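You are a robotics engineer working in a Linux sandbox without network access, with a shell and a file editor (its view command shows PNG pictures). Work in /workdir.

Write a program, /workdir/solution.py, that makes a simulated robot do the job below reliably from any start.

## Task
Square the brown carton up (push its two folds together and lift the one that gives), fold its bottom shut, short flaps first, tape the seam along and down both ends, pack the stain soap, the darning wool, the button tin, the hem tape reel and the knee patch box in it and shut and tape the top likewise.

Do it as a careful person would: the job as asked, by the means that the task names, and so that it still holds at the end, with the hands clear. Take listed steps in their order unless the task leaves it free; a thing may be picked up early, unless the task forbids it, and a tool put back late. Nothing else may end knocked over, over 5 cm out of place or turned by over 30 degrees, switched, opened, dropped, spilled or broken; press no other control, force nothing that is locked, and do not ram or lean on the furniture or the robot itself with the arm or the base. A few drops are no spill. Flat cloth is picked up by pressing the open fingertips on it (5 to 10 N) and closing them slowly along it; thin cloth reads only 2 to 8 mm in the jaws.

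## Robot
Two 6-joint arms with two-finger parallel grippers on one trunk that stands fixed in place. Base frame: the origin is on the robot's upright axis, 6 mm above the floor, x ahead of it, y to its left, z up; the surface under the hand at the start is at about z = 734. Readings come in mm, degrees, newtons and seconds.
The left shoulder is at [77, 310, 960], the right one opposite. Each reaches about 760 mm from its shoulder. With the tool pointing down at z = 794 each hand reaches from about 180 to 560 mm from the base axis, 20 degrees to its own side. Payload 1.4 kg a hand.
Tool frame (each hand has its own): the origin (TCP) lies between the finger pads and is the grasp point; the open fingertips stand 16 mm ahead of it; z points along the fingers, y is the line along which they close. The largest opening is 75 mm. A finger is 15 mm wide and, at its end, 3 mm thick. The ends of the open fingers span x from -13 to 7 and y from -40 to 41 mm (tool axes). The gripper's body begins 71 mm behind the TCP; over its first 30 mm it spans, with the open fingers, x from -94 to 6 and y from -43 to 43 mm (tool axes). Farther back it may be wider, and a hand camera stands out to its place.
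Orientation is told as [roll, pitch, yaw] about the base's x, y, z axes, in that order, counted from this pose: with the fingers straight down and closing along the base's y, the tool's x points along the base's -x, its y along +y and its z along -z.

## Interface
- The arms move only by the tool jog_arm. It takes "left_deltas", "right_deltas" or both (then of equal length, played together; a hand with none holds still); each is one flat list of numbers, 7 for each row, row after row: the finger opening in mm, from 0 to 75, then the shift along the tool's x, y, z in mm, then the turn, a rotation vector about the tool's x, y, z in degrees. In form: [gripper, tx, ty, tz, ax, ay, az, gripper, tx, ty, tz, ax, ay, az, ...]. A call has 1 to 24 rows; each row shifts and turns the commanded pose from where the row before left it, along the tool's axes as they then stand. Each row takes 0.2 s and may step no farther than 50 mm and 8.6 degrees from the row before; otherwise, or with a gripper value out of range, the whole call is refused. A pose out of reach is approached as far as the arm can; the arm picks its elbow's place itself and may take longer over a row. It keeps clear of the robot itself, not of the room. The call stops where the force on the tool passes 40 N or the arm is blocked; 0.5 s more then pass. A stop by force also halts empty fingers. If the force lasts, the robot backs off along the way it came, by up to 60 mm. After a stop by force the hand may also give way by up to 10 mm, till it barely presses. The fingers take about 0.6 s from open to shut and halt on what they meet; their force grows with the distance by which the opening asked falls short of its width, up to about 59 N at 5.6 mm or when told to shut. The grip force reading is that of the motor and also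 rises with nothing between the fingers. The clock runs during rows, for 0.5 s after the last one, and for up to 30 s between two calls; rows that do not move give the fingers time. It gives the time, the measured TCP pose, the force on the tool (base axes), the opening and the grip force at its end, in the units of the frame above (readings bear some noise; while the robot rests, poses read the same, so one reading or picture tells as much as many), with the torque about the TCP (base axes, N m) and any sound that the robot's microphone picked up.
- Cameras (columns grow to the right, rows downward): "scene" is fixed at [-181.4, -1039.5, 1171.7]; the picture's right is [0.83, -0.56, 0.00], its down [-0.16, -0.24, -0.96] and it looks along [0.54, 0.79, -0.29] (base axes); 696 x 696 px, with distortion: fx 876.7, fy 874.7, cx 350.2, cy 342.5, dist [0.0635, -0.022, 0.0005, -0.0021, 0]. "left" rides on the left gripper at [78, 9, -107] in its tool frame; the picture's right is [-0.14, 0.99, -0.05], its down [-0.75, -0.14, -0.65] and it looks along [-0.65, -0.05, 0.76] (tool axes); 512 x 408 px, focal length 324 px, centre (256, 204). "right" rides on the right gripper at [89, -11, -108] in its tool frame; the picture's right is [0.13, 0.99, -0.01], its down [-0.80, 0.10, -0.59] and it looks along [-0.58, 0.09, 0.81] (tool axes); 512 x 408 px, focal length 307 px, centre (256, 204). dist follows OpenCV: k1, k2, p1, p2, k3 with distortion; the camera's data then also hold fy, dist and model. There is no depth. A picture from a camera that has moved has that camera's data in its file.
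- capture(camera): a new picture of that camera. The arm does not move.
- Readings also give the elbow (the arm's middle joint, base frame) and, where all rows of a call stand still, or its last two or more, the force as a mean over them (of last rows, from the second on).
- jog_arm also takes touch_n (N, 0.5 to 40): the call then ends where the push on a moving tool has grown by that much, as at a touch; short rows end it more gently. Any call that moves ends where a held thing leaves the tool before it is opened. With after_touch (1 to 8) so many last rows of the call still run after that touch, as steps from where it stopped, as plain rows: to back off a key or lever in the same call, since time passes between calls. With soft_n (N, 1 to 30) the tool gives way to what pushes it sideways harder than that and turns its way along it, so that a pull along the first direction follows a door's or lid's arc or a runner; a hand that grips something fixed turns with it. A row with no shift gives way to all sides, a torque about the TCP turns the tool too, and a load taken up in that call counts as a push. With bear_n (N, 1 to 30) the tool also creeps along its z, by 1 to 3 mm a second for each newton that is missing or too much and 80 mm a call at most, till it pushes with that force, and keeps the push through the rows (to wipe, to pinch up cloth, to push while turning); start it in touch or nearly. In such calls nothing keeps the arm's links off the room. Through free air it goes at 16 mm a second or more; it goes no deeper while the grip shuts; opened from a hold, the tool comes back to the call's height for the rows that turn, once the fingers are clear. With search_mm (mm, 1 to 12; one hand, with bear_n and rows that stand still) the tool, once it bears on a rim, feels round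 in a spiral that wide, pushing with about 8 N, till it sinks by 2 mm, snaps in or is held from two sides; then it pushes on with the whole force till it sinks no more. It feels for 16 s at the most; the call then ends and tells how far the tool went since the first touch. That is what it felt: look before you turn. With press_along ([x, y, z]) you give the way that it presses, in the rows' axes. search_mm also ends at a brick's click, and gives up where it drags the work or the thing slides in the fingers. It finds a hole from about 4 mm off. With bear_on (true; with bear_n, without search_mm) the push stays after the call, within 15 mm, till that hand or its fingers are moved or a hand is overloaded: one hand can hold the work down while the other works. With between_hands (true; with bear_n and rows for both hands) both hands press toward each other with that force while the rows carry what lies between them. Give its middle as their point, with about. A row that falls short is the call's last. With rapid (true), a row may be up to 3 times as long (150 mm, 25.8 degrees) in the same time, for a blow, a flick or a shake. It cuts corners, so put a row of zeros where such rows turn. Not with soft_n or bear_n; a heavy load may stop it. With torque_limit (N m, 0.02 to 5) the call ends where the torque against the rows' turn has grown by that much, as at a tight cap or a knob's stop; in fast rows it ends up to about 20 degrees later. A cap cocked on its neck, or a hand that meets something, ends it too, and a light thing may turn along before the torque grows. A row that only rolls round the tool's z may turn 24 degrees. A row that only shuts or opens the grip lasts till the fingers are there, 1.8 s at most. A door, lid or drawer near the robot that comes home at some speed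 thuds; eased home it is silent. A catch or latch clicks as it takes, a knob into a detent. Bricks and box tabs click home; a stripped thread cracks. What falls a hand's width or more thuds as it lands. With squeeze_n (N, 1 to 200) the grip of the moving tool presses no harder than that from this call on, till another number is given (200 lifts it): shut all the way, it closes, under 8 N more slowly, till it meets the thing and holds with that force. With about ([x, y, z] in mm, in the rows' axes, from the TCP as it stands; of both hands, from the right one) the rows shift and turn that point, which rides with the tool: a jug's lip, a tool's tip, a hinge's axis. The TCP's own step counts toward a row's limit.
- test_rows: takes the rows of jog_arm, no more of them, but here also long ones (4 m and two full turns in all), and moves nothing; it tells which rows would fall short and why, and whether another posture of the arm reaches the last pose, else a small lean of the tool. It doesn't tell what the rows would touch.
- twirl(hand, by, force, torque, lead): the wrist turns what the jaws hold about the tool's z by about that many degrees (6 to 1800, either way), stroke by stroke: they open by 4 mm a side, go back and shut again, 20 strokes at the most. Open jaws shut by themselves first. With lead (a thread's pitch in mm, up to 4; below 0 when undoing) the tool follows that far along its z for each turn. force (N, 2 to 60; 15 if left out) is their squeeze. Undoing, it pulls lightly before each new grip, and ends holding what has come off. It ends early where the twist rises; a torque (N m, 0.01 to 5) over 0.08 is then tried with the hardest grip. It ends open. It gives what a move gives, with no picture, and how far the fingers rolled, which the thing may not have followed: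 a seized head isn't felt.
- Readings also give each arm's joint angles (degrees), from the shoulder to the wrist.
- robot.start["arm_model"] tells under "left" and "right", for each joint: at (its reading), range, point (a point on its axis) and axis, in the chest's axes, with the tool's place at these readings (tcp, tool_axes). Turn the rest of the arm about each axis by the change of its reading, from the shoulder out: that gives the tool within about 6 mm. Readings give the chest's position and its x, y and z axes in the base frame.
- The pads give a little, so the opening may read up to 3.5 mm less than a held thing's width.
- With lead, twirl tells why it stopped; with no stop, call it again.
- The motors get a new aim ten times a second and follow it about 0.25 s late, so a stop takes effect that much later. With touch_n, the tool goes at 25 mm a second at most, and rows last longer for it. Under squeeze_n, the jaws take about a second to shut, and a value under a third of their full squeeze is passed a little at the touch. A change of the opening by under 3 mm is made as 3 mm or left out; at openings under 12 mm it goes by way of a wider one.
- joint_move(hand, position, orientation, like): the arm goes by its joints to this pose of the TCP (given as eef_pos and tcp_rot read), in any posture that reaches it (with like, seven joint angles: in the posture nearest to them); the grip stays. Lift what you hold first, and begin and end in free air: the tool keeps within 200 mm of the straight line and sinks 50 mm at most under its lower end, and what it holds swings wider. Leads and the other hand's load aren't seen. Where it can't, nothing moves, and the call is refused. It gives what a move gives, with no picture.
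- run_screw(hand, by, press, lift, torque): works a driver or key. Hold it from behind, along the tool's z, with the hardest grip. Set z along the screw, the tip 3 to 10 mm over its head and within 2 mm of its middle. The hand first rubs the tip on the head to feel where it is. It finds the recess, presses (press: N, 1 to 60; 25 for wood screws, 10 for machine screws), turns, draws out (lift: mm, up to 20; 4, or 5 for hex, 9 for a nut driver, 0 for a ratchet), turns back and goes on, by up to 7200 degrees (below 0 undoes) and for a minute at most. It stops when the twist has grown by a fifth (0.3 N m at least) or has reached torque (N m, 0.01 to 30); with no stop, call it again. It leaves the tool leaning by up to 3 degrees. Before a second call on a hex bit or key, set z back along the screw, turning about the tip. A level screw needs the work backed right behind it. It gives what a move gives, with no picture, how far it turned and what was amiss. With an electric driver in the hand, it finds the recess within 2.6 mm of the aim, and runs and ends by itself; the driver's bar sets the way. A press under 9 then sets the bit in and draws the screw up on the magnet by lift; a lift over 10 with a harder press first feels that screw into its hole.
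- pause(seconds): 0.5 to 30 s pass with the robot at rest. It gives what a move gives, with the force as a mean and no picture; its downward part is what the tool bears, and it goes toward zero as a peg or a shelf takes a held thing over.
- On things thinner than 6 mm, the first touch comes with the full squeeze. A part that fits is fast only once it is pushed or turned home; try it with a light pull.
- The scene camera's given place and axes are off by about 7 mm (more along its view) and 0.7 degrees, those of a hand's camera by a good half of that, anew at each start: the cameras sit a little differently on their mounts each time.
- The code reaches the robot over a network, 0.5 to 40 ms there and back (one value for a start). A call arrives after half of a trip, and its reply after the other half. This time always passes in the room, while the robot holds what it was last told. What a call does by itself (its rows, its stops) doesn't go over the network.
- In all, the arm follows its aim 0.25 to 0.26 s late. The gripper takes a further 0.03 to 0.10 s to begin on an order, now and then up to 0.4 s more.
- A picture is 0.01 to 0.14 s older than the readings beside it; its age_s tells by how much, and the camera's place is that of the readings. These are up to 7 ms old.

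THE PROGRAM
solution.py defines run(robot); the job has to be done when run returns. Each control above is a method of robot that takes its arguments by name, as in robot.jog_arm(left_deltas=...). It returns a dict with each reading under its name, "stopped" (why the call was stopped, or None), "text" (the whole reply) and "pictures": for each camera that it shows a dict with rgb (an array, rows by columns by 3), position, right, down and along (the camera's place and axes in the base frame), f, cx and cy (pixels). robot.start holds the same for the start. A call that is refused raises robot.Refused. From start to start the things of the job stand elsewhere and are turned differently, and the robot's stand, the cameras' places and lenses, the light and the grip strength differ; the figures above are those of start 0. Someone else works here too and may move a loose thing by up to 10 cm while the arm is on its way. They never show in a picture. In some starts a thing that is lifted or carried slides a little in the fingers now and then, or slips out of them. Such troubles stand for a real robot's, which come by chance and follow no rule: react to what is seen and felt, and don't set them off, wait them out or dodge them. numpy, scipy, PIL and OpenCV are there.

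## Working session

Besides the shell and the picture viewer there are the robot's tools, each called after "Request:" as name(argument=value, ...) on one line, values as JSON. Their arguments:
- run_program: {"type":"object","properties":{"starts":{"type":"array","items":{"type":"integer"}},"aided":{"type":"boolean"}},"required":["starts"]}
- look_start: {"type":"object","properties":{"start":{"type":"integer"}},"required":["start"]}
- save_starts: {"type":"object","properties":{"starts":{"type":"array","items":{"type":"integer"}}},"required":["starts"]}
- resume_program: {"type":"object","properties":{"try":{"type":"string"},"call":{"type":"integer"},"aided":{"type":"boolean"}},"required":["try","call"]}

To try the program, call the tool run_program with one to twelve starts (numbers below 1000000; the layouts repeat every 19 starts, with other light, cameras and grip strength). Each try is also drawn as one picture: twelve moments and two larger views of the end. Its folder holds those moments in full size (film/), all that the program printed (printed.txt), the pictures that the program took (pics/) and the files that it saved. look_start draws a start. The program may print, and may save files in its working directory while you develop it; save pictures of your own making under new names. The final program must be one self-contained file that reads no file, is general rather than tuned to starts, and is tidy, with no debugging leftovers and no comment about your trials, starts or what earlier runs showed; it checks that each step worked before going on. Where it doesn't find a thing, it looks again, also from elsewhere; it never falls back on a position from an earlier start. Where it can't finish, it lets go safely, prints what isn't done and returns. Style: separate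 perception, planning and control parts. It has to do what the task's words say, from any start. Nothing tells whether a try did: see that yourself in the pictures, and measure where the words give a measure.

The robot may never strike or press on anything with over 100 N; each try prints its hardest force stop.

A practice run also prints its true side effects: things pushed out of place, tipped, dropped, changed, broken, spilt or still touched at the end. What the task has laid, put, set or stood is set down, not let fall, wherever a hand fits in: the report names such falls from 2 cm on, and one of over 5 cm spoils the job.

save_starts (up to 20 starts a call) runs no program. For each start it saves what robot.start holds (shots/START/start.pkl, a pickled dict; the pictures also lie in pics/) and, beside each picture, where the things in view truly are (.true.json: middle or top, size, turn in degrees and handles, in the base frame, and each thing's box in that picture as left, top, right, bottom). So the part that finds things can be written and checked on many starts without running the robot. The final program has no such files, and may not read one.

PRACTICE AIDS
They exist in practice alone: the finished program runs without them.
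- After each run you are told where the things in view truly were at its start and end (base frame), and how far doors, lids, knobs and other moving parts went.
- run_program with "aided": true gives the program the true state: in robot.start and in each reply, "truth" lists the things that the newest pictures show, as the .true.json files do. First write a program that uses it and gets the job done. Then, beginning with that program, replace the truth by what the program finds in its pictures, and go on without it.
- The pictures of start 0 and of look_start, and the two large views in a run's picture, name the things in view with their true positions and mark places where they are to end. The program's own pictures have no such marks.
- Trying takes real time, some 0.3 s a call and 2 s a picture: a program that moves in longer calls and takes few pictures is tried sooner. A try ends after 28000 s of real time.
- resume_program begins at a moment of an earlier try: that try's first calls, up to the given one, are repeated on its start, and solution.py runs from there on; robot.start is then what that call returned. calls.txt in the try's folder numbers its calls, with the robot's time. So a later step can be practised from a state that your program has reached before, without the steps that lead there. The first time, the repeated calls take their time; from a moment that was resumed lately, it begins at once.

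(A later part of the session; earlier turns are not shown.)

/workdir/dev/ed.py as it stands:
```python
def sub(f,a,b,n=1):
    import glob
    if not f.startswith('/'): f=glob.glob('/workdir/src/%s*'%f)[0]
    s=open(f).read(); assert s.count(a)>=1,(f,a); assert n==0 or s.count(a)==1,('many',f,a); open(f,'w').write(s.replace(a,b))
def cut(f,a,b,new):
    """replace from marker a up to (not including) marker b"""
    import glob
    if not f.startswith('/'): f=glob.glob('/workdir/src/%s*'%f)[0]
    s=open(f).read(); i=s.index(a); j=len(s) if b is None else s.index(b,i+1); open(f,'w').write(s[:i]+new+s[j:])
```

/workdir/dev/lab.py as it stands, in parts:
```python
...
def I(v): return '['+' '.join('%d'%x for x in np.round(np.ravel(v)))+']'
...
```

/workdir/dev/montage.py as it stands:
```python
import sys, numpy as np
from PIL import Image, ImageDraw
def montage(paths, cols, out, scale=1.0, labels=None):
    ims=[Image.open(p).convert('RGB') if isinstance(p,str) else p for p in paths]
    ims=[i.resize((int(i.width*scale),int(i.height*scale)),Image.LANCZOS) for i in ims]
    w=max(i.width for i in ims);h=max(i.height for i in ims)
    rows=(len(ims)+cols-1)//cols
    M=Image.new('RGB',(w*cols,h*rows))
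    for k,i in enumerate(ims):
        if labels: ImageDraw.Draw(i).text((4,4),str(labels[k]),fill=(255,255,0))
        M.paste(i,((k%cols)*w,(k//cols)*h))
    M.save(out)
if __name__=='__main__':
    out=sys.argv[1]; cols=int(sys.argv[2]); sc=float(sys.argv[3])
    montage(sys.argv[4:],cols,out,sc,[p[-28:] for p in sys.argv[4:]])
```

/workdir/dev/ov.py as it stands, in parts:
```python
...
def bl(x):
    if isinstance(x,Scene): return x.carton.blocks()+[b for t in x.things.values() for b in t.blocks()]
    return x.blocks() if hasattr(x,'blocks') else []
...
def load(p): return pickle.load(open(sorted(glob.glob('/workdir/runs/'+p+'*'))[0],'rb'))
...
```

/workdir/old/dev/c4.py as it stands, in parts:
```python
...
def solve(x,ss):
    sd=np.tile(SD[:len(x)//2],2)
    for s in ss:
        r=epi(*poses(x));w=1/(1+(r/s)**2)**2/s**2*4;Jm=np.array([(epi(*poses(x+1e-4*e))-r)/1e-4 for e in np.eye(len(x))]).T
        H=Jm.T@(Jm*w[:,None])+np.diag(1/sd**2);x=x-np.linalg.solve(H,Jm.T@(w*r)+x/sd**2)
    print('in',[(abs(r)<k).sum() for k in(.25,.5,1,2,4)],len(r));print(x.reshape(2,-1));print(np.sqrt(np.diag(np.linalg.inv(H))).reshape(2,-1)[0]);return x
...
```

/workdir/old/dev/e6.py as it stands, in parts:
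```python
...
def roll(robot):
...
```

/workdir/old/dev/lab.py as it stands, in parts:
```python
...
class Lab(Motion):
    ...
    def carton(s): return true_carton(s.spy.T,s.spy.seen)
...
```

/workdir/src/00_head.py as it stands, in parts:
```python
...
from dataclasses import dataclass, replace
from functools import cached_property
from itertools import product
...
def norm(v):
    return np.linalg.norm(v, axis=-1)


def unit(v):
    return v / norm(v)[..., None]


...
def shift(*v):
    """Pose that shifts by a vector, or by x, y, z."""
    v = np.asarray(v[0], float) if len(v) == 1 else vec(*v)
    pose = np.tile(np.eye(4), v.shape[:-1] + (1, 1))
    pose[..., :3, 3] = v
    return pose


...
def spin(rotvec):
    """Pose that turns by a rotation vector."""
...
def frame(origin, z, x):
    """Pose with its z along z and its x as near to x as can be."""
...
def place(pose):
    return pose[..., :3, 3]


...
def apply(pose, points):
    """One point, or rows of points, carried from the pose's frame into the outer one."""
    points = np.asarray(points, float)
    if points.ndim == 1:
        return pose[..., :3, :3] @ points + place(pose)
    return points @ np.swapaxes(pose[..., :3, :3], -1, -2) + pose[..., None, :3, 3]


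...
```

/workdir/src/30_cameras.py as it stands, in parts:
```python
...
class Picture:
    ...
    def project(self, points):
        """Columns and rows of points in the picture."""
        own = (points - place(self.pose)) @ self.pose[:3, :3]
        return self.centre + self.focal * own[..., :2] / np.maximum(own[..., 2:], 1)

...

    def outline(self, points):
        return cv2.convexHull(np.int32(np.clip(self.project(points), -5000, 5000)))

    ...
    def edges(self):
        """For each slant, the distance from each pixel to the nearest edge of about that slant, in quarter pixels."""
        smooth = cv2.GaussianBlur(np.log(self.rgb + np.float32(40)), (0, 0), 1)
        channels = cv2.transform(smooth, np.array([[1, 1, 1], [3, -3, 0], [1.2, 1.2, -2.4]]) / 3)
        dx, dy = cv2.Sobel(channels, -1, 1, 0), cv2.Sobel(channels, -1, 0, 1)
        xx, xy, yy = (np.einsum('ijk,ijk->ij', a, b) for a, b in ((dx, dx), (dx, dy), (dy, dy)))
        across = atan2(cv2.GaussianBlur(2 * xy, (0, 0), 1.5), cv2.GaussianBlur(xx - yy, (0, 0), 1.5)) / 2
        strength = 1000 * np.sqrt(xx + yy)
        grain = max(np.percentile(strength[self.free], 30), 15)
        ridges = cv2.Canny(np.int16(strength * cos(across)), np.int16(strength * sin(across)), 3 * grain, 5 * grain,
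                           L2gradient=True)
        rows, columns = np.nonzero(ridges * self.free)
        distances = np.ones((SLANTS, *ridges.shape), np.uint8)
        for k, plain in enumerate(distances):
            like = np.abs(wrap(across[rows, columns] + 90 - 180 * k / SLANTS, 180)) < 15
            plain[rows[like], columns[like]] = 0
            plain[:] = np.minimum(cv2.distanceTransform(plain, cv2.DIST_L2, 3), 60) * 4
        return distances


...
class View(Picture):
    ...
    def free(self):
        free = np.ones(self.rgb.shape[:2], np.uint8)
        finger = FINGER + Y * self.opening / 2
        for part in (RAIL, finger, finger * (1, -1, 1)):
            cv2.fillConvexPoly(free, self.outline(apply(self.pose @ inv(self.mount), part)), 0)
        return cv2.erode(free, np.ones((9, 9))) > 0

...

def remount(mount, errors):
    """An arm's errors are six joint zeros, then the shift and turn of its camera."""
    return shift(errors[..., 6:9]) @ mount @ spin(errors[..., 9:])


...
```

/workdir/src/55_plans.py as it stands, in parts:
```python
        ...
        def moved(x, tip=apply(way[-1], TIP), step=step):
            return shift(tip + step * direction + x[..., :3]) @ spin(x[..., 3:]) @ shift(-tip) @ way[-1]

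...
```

View /workdir/view/a.png

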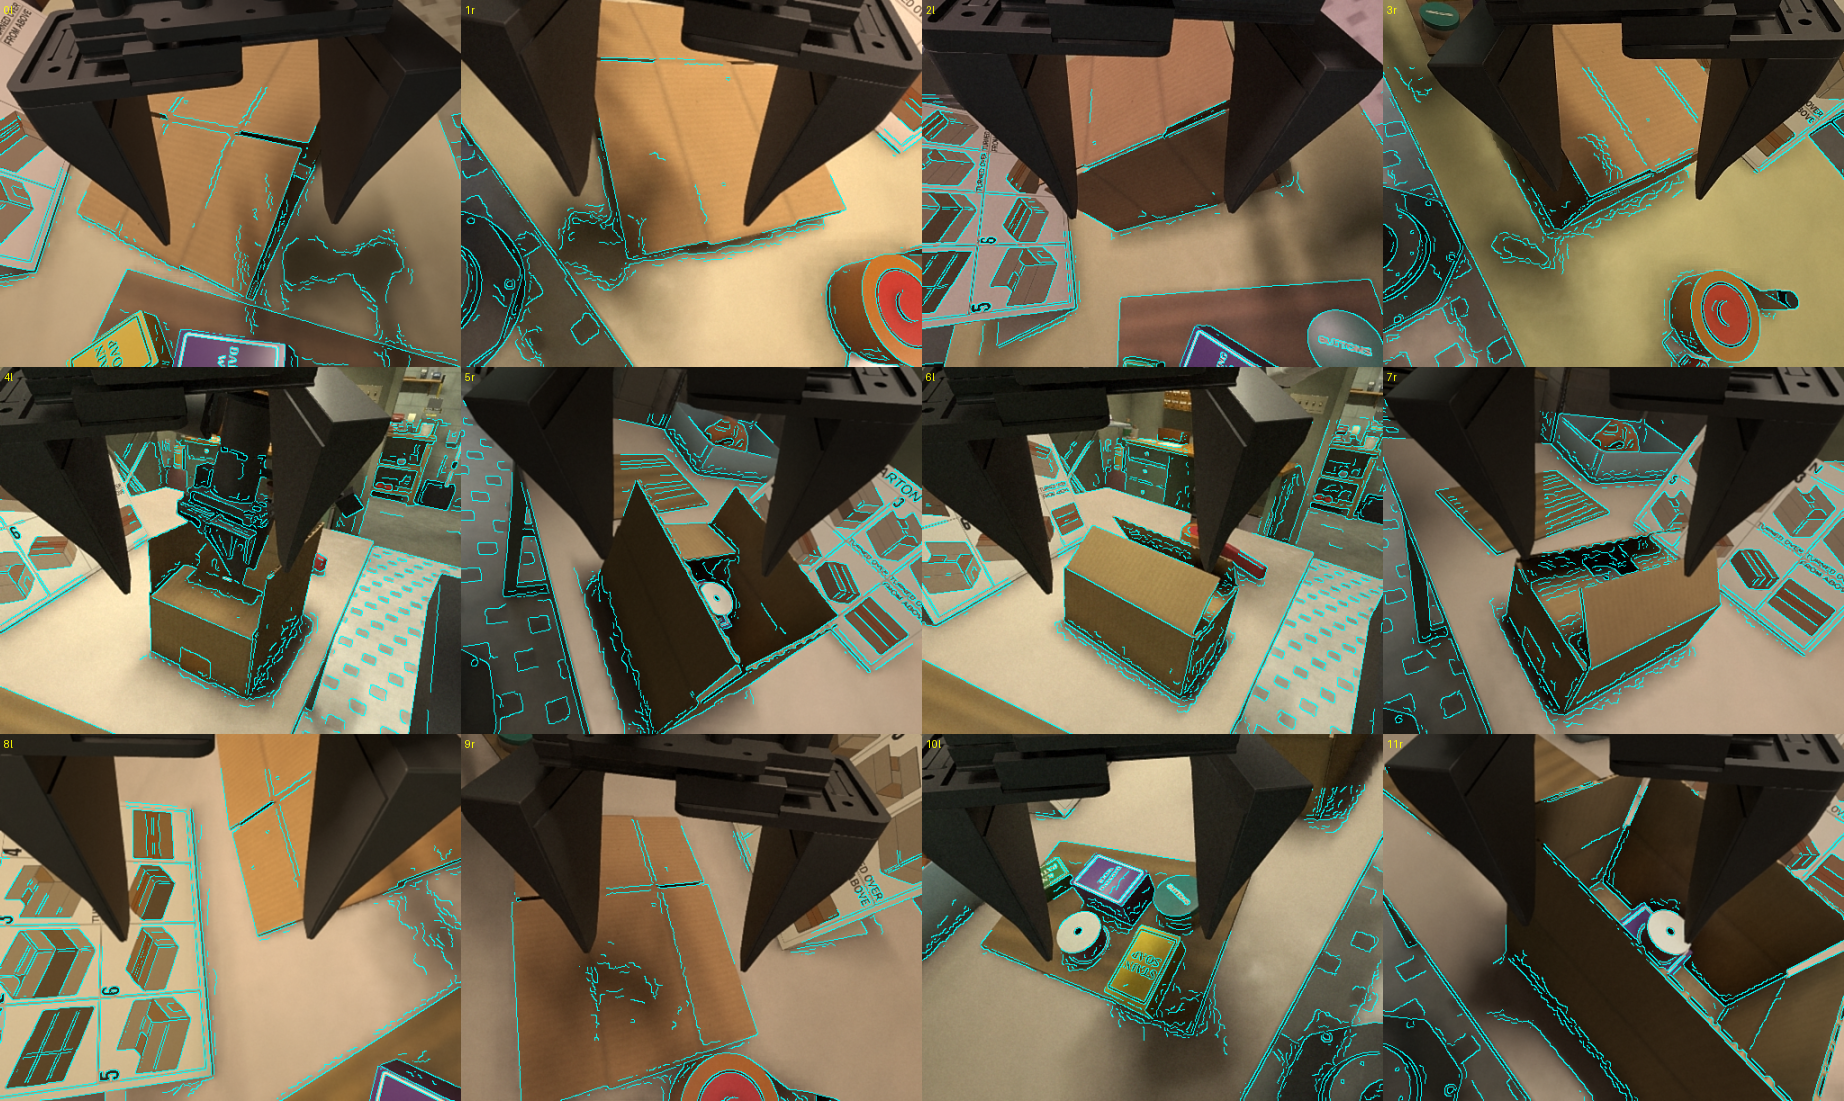

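```bash
cd /workdir && cat > src/35_fitting.py <<'E'
# ============================================================== perception: fitting models to pictures

Marks = namedtuple('Marks', 'vectors kind paint')
Sight = namedtuple('Sight', 'spots across pixel weight')
FACE, CREASE, OUTLINE = range(3)


@cache
def marks_on(half, drum, spacing):
    """Marks on a block's faces and edges: a place, a step along the edge and the normals on both sides of each."""
    def spread(a, b, apart):
        count = int(norm(b - a) / apart + .7)
        return [a + (b - a) * (k + .5) / count for k in range(count)]

    def edge(a, b, kind, *normals):
        spots = spread(a, b, spacing)
        return [(kind, (spot, (b - a) / len(spots), *normals)) for spot in spots]

    def face(a, b, up, normal):
        spots = [spot for foot in spread(a, b, min(2 * spacing, 2 * norm(b - a)) if drum else 2 * spacing)
                 for spot in spread(foot, foot + up, 2 * spacing)]
        area = normal * norm(b - a) * norm(up) / max(len(spots), 1)
        return [(FACE, (spot, 0 * Z, area, area)) for spot in spots if not drum or norm(spot[:2]) < half[0]]

    half = vec(*half)
    angles = np.arange(0, 360, 20) if drum else vec(45, 135, 225, 315)
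    ring = vec(cos(angles), sin(angles), 0) * half * (1.015 if drum else 2**.5)
    normals = unit(np.cross(np.roll(ring, -1, 0) - ring, Z))
    rim, top, marks = CREASE if half.min() > 5 else OUTLINE, half * Z, []
    for k, (a, b) in enumerate(zip(ring, np.roll(ring, -1, 0))):
        marks += edge(a + top, b + top, rim, normals[k], Z) + edge(a - top, b - top, rim, normals[k], -Z)
        marks += edge(a - top, a + top, OUTLINE if drum else rim, normals[k], normals[k - 1])
        marks += face(a - top, b - top, 2 * top, normals[k])
    for side in (1, -1):
        marks += face(half * (-1, -1, side), half * (1, -1, side), 2 * half * Y, side * Z)
    return tuple(map(np.array, zip(*marks)))


def marks_of(body, spacing):
    """All marks of a body, so arranged that one product with its blocks' poses places them."""
    blocks, vectors, kinds, paints = body.blocks(), [], [], []
    for k, block in enumerate(blocks):
        kind, own = marks_on(tuple(block.half), block.drum, spacing)
        slots = np.zeros((4, len(blocks), 4, len(kind)), np.float32)
        slots[:, k, :3], slots[0, k, 3] = own.transpose(1, 2, 0), 1
        vectors.append(slots.reshape(4, 4 * len(blocks), -1))
        kinds.append(kind)
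        paints += [block.paint] * len(kind)
    return Marks(np.concatenate(vectors, -1), np.concatenate(kinds), np.array(paints))


def sight_of(picture, marks, body, screens=()):
    """Where the marks of each trial of a body fall; their weights are the pixels that they stand for, 0 if unseen."""
    back = inv(picture.pose)
    poses = np.concatenate(np.broadcast_arrays(*(back @ block.pose for block in body.blocks())), -1)
    rows = np.float32(poses).reshape(-1, 4, poses.shape[-1])[:, :3].swapaxes(0, 1)
    at, along, first, second = (rows @ vectors for vectors in marks.vectors)
    facing, other_facing, scale = -(at * first).sum(0), -(at * second).sum(0), picture.focal / np.maximum(at[2], 30)
    spots = at[:2] * scale + np.float32(picture.centre)[:, None, None]
    along = (along[:2] - at[:2] * along[2] * scale / picture.focal) * scale
    length = np.hypot(*along) + 1e-6
    pixel = tuple(np.clip(spot + .5, 0, size - 1).astype(np.int16) for spot, size in zip(spots[::-1], picture.free.shape))
    seen = np.where(marks.kind == OUTLINE, facing * other_facing < 0, np.maximum(facing, other_facing) > 0)
    seen &= picture.free[pixel] & (at[2] > 30)
    for pose, half, _, drum in screens:
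        into = np.float32(inv(pose) @ picture.pose).reshape(-1, 4, 4)[:, :3]
        slow = 1 / (into[..., :3] @ at.swapaxes(0, 1) + np.float32(1e-6))
        middle, reach = -into[..., 3:] * slow, np.abs(slow) * np.float32(half * (1 - .15 * drum * (1 - Z)) - .3)[:, None]
        enter, leave = (middle - reach).max(1), (middle + reach).min(1)
        seen &= (enter > leave) | (enter > .998) | (leave < 0)
    weight = np.where(marks.kind == FACE, facing * scale**3 / picture.focal, length) * seen
    return Sight(spots, along / length, pixel, weight)
E
cat > dev/x5.py <<'E'
from ed import *
sub('00','import cached_property','import cache, cached_property')
sub('30','''        grain = max(np.percentile(strength[self.free], 30), 15)
''','''        grain = max(np.percentile(strength[self.free], 30), 15)
        strength -= cv2.morphologyEx(cv2.blur(strength, (3, 3)), cv2.MORPH_OPEN, np.ones((7, 7))).clip(0, strength)
''')
sub('30','''        return cv2.erode(free, np.ones((9, 9))) > 0''','''        return cv2.erode(free, np.ones((9, 9)), borderValue=0) > 0''')
E
dev/py dev/x5.py
cat > dev/x4.py <<'E'
from ov import *
import matplotlib
E
dev/py dev/x4.py 2>&1 | tail -1
cat > dev/x4.py <<'E'
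from ov import *
def chroma(rgb):
    l=np.log(rgb+np.float32(6));return np.stack([l[...,0]-l[...,1],(l[...,0]+l[...,1])/2-l[...,2],l.mean(-1)],-1)
for p in sorted(glob.glob('/workdir/runs/*/d_*_find_scene.pkl')):
    (V,),S=pickle.load(open(p,'rb'));allb=bl(S)
    for h in HANDS:
        D={}
        for b in [S.carton,*S.things.values()]:
            m=marks_of(b,12 if b is S.carton or b.name==TRAY else 4)
            for v in V:
                if v.hand!=h: continue
                s=sight_of(v,m,b,allb);c=chroma(v.rgb[s.pixel][0])
                for pn in set(m.paint)-{None}:
                    k=(m.paint==pn)&(m.kind==FACE)&(s.weight[0]>0)
                    if b is not S.carton: k&=m.vectors[2].reshape(-1,4,len(k))[:,2].sum(0)>0
                    D.setdefault(pn,[]).extend(c[k])
        P=apply(S.carton.left_fold,[(x,y,0) for x in range(20,400,30) for y in(-150,150)])
        for v in V:
            if v.hand==h:
                u=np.clip(v.project(P),0,(511,407)).astype(int);u=u[v.free[u[:,1],u[:,0]]];D.setdefault('table',[]).extend(chroma(v.rgb[u[:,1],u[:,0]]))
        ref=np.median(D['card'],0)
        print(p.split('/')[3][-1],h[0],I(100*ref),' '.join(k[:2]+I(100*(np.median(D[k],0)-ref)) for k in 'table wood tape red yellow purple teal white green'.split() if len(D[k])>10))
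E
dev/py dev/x4.py
```

```text
ModuleNotFoundError: No module named 'matplotlib'
0 l [37 69 474] ta[-16 -35 36] wo[-6 -10 -37] ta[15 10 -27] re[8 -4 -15] ye[-10 46 -6] pu[-6 -58 -17] te[-43 -54 -12] wh[-21 -39 22] gr[-38 -20 -40]
0 r [28 53 476] ta[-15 -27 33] wo[-4 -3 -41] ta[15 8 -26] re[44 4 -37] ye[-9 56 0] pu[3 -63 -42] te[-78 -58 -43] wh[-20 -32 32] gr[-53 -15 -57]
1 l [41 55 492] ta[-23 -29 34] wo[-5 -9 -30] ta[22 12 -16] re[51 -3 -27] ye[-10 71 0] pu[5 -75 -23] te[-63 -56 -23] wh[-22 -36 40] gr[-45 -19 -28]
1 r [35 61 477] ta[-22 -35 40] wo[-4 -7 -32] ta[17 21 -25] re[67 9 -41] ye[-10 104 -19] pu[17 -91 -29] te[-90 -81 -39] wh[-21 -41 42] gr[-54 -23 -33]
2 l [29 71 486] ta[-15 -49 35] wo[-4 -10 -28] ta[14 43 -32] re[54 21 -43] ye[-11 32 -2] pu[-4 -68 -32] te[-54 -60 -22] wh[-21 -46 36] gr[-43 -27 -9]
2 r [31 59 488] ta[-14 -44 41] wo[-3 -5 -35] ta[11 26 -24] re[48 20 -38] ye[-10 67 -5] pu[-1 -70 -33] te[-69 -64 -41] wh[-18 -42 32] gr[-37 -28 -2]
3 l [34 73 481] ta[-18 -44 31] wo[-6 -7 -36] ta[28 29 -43] re[50 9 -38] ye[-13 70 -9] pu[-3 -65 -31] te[-52 -61 -28] wh[-20 -43 33] gr[-37 -19 -45]
3 r [34 61 471] ta[-18 -32 34] wo[-6 -2 -33] ta[5 -21 -14] re[32 -7 -22] ye[-11 43 -1] pu[-4 -49 -38] te[-66 -49 -40] wh[-19 -32 38] gr[-46 -8 -41]
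4 l [30 58 496] ta[-15 -27 25] wo[-1 -13 -41] ta[22 30 -32] re[67 5 -45] ye[-9 16 11] pu[-1 -59 -24] te[-32 -51 -26] wh[-17 -39 2] gr[-31 -18 -40]
4 r [29 63 491] ta[-16 -28 28] wo[0 -10 -38] ta[22 22 -25] re[65 8 -37] ye[-7 48 3] pu[12 -67 -37] te[-66 -66 -45] wh[-12 -35 8] gr[-45 -13 -54]
5 l [37 48 478] ta[-21 -15 28] wo[-4 -12 -30] ta[9 11 -6] re[13 10 -15] ye[-9 31 3] pu[-1 -59 -23] te[-47 -46 -23] wh[-19 -34 43] gr[-37 -11 -24]
5 r [30 63 474] ta[-21 -17 35] wo[-2 -10 -28] ta[10 8 -23] re[47 15 -32] ye[-9 42 -1] pu[5 -59 -32] te[-70 -59 -37] wh[-20 -36 39] gr[-32 -13 -24]
7 l [20 58 495] ta[-11 -33 32] wo[0 -3 -40] ta[22 17 -18] re[66 -1 -27] ye[-7 49 -6] pu[-1 -63 -14] te[-55 -59 -17] wh[-18 -40 35] gr[-45 -18 -30]
7 r [23 54 485] ta[-10 -31 32] wo[1 1 -39] ta[23 21 -21] re[63 -3 -33] ye[-6 55 -3] pu[8 -69 -31] te[-75 -66 -32] wh[-16 -37 37] gr[-39 -23 -14]
```

```bash
cd /workdir && cat > dev/x5.py <<'E'
from ed import *
cut('35','def marks_of',None,'''def marks_of(blocks, spacing):
    """All marks of a body, so arranged that one product with its blocks' poses places them."""
    parts = []
    for k, block in enumerate(blocks):
        kind, own = marks_on(tuple(block.half), block.drum, spacing)
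        slots = np.zeros((4, len(blocks), 4, len(kind)), np.float32)
        slots[:, k, :3], slots[0, k, 3] = own.transpose(1, 2, 0), 1
        parts.append((slots.reshape(4, 4 * len(blocks), -1), kind, np.full(len(kind), k)))
    return Marks(*(np.concatenate(part, -1) for part in zip(*parts)))


def sight_of(picture, marks, blocks, screens=()):
    """Where the marks fall in each trial of a body, and how many pixels of edge or face each one shows."""
    poses = np.concatenate(np.broadcast_arrays(*(block.pose for block in blocks)), -1)
    rows = np.float32(inv(picture.pose) @ poses).reshape(-1, 4, poses.shape[-1])[:, :3].swapaxes(0, 1)
    at, along, first, second = (rows @ vectors for vectors in marks.vectors)
    facing, other_facing, scale = -(at * first).sum(0), -(at * second).sum(0), picture.focal / np.maximum(at[2], 30)
    spots = at[:2] * scale + np.float32(picture.centre)[:, None, None]
    along = (along[:2] - at[:2] * along[2] * scale / picture.focal) * scale
    length = np.sqrt(along[0]**2 + along[1]**2 + 1e-9)
    bare = np.ones(length.shape, bool)
    for pose, half, _, drum in screens:
        into = np.float32(inv(pose) @ picture.pose).reshape(-1, 4, 4)[:, :3]
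        slow = 1 / (into[..., :3] @ at.swapaxes(0, 1) + 1e-6)
        middle, reach = -into[..., 3:] * slow, np.abs(slow) * np.float32(half * (1 - .15 * drum * (1 - Z)) - .3)[:, None]
        enter, leave = (middle - reach).max(1), (middle + reach).min(1)
        bare &= (enter > leave) | (enter > .998) | (leave < 0)
    pixel = picture.pixel(spots)
    seen = np.where(marks.kind == OUTLINE, facing * other_facing < 0, np.maximum(facing, other_facing) > 0)
    seen &= picture.free[pixel] & (at[2] > 30) & bare
    slant = np.int8(np.arctan2(along[1], along[0]) * (SLANTS / np.pi) + (SLANTS + .5)) % SLANTS
    return Sight(spots, pixel, np.array([-along[1], along[0]]) / length, slant, bare,
                 length * (seen & (marks.kind != FACE)), facing * scale**3 / picture.focal * (seen & (marks.kind == FACE)))


class Match:
    """Weighs poses and shapes of a body against the edges and colours in some pictures."""

    def __init__(self, pictures, body, palette=None, around=()):
        blocks = body.blocks()
        self.pictures, self.around = pictures, list(around)
        self.marks = marks_of(blocks, 5 if max(blocks[0].half) < 70 else 14)
        self.paints = []
        for picture in pictures:
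            maps = {paint: likeness(picture, paint, palette) for paint in {block.paint for block in blocks}}
            self.paints.append(np.array(list(maps.values())))
        self.layer = np.array([list(maps).index(block.paint) for block in blocks])

    def screens(self, blocks):
        return self.around + (blocks if len(blocks) > 1 else [])

    def tally(self, body, blur, marks=None):
        """Given each picture's marks, nothing is taken to hide them."""
        blocks, sums = body.blocks(), 0
        hits = np.float32(np.exp(-(np.arange(256) / 4 / blur)**2 / 2))
        for picture, paints, own in zip(self.pictures, self.paints, marks or [self.marks] * len(self.pictures)):
            sight = sight_of(picture, own, blocks, () if marks else self.screens(blocks))
            sums += np.sum([sight.length * hits[picture.edges[(sight.slant, *sight.pixel)]], sight.length,
                            sight.area * paints[(self.layer[own.block], *sight.pixel)], sight.area], -1)
        return Tally(*sums)

    def score(self, body, blur=1.5, marks=None):
        tally = self.tally(body, blur, marks)
        return tally.hit - .35 * tally.length + tally.painted / 20

    def best(self, bodies, blur=1.5):
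        return max(bodies, key=lambda body: self.score(body, blur)[0])

    def sweep(self, body, reach, step, turns, blur, count=3):
        """The best few places of the body on a level grid about where it is."""
        blocks, marks = body.blocks(), []
        for picture in self.pictures:
            bare = np.flatnonzero(sight_of(picture, self.marks, blocks, self.screens(blocks)).bare)
            kept = np.random.default_rng(0).permutation(bare)[:200]
            marks.append(Marks(*(part[..., kept] for part in self.marks)))
        xs, ys = (step * np.arange(-(r // step), r // step + 1) for r in np.broadcast_to(reach, 2))
        trials = np.array([(x, y, 0, 0, 0, yaw) for x in xs for y in ys for yaw in turns], float)
        scores = np.concatenate([self.score(nudged(body, some), blur, marks)
                                 for some in np.array_split(trials, len(trials) // 250 + 1)])
        found = []
        for _ in range(count):
            peak = trials[scores.argmax()]
            scores[norm((trials - peak) / (step, step, 1, 1, 1, 8)) < 2.5] = -np.inf
            found.append(nudged(body, peak))
        return found

    def refine(self, build, spread, blurs=(6, 5, 4, 3, 3, 2, 2, 1.5, 1.5)):
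        """The body, built from parameters that lie about so far from zero, whose edges fit best."""
        spread, offsets = np.array(spread, float), np.arange(-15, 16)
        x, steps = 0 * spread, .1 * np.eye(len(spread) + 1, len(spread), -1)
        for blur in blurs:
            trials = build(x + steps).blocks()
            blocks = [block._replace(pose=block.pose.reshape(-1, 4, 4)[0]) for block in trials]
            stiffness, pull = np.diag(spread**-2), -x / spread**2
            for picture in self.pictures:
                shown = sight_of(picture, self.marks, blocks, self.screens(blocks)).length[0] > 0
                sight = sight_of(picture, Marks(*(part[..., shown] for part in self.marks)), trials)
                spots, across = sight.spots[:, :1], sight.across[:, :1]
                away = picture.edges[(sight.slant[0], *picture.pixel(spots + offsets[:, None] * across))] / 4
                shares = np.exp(-2 * away**2 - (offsets[:, None] / blur)**2 / 2)
                slopes = ((sight.spots[:, 1:] - spots) * across).sum(0) / .1
                weights = sight.length[0] / 25 / blur / (shares.sum(0) + .3)
                stiffness += slopes * weights * shares.sum(0) @ slopes.T
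                pull += slopes * weights @ (offsets @ shares)
            x += np.linalg.solve(stiffness, pull)
        return build(x)


def nudged(body, x):
    """The body shifted, and turned about its middle, by the first six parameters."""
    middle = place(body.pose)
    return body.moved(shift(middle + x[..., :3]) @ spin(x[..., 3:6]) @ shift(-middle) @ body.pose)
''')
sub('35',"""Marks = namedtuple('Marks', 'vectors kind paint')
Sight = namedtuple('Sight', 'spots across pixel weight')
FACE, CREASE, OUTLINE = range(3)
""",'''# A tint is how much redder than green and how much yellower than blue a colour is, in percent.
TINTS = {'card': (19, 39), 'wood': (16, 32), 'tape': (40, 58), 'red': (80, 45), 'yellow': (10, 90),
         'purple': (22, -28), 'teal': (-45, -22), 'green': (-25, 20), 'white': (0, 0)}
Light = namedtuple('Light', 'white table')
Marks = namedtuple('Marks', 'vectors kind block')
Sight = namedtuple('Sight', 'spots pixel across slant bare length area')
Tally = namedtuple('Tally', 'hit length painted area')
FACE, CREASE, OUTLINE = range(3)


def tint_of(balanced):
    return np.log(balanced + np.float32(.03)) @ np.float32([[100, 50], [-100, 50], [0, -100]])


def likeness(picture, paint, palette):
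    """For each pixel, from -1 to 1, how much more it looks like the paint than like the table or the room."""
    if paint is None or palette is None:
        return np.zeros(picture.free.shape, np.float32)
    light = palette[picture.hand]
    balanced = cv2.GaussianBlur(picture.rgb / np.float32(light.white), (0, 0), 1.2)
    red, yellow = np.moveaxis(tint_of(balanced), -1, 0)

    def off(tint, palest, deepest):
        a, b = tint[0], tint[1] / 2
        depth = np.clip((red * a + yellow / 2 * b) / (a * a + b * b + 1), palest, deepest)
        return np.sqrt((red - depth * a)**2 + (yellow / 2 - depth * b)**2)

    if paint == 'white':
        return np.clip(np.minimum(3 - off(TINTS[paint], 0, 1) / 4, 8 * balanced[..., 1] - 4), -1, .5)
    room = np.minimum(off(light.table, -.5, 1.2), 6 + np.sqrt(red**2 + yellow**2 / 4) / 4)
    return np.clip((room - off(TINTS[paint], .8, 4)) / 5, -1, 1) * np.minimum(8 * balanced.max(-1), 1)
''')
sub('30','''    def outline(self''','''    def pixel(self, spots):
        """Indices of the pixels nearest to columns and rows."""
        return tuple(np.int16(np.clip(spot + .5, 0, size - 1)) for spot, size in zip(spots[::-1], self.free.shape))

    def colours(self, points):
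        """The colours of points; not a number where the picture does not show them."""
        pixel = self.pixel(np.moveaxis(self.project(points), -1, 0))
        return np.where(self.free[pixel][..., None], self.rgb[pixel], np.float32('nan'))

    def outline(self''')
sub('30','''def remount(''','''class Overhead(Picture):
    """What lies at one height, as if seen from far above: the middle colour of all the views of each spot."""

    def __init__(self, views, height, palette=None):
        self.hand, self.focal, self.centre = None, 10000, vec(289.5, 149.5)
        self.pose = frame(vec(480, -170, height + 20000), -Z, -Y)
        rows, columns = np.mgrid[:300, :580]
        spots = apply(self.pose, 2 * vec(columns - self.centre[0], rows - self.centre[1], self.focal))
        colours = np.sort([view.colours(spots) * (200 / np.float32(palette[view.hand].white) if palette else 1)
                           for view in views], 0)
        count = np.isfinite(colours).sum(0)
        self.rgb = np.nan_to_num(np.take_along_axis(colours, count[None] // 2, 0)[0])
        self.free = cv2.erode(np.uint8(count[..., 0] > 0), np.ones((5, 5)), borderValue=0) > 0


def remount(''')
E
dev/py dev/x5.py
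cat > src/40_finding.py <<'E'
# ============================================================== perception: finding things

def palette_of(views, carton):
    """Each camera's white and its tint of the table, as told by the flat carton's colour."""
    palette = {}
    on_card = apply(carton.left_fold, list(product(range(30, 350, 20), range(-100, 101, 20), [10])))
    beside = apply(carton.left_fold, list(product(range(30, 400, 10), (-160, -145, 145, 160), [0])))
    for hand in HANDS:
        card, table = (np.nanmedian([view.colours(spots) for view in views if view.hand == hand], (0, 1))
                       for spots in (on_card, beside))
        white = card * (1.13, 1.36, 1.83)
        palette[hand] = Light(white, tint_of(table / white))
    return {**palette, None: Light(vec(200, 200, 200), np.mean([light.table for light in palette.values()], 0))}
E
cat > dev/x4.py <<'E'
from ov import *
ims=[];PAL={}
for p in sorted(glob.glob('/workdir/runs/*/d_*_find_scene.pkl')):
    (V,),S=pickle.load(open(p,'rb'));pal=palette_of(V,S.carton);PAL[int(p.split('start')[1].split('/')[0])]=pal
    if len(PAL)%2: continue
    t=time.time()
    for o in Overhead(V,750),Overhead(V,S.floor+36,pal):
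        im=np.uint8(o.rgb.clip(0,255))
        if len(ims)%2==0: im[o.edges.min(0)==0]=(0,255,255)
        ims.append(Image.fromarray(im))
    print(time.time()-t)
pickle.dump(PAL,open('/tmp/pal.pkl','wb'))
for p in '050_start4/d_0095 050_start5/d_0123 059_start7/d_0602'.split():
  for v in load(p)[0][0]:
    ims.append(Image.fromarray(np.uint8(127+127*likeness(v,'card',PAL[int(p[9])]))[::-1,::-1]).convert('RGB').resize((376,300)))
montage(ims,3,'/workdir/view/a.png',1,['']*99)
E
dev/py dev/x4.py
```

```text
1.092789888381958
0.8454599380493164
0.9487724304199219
```

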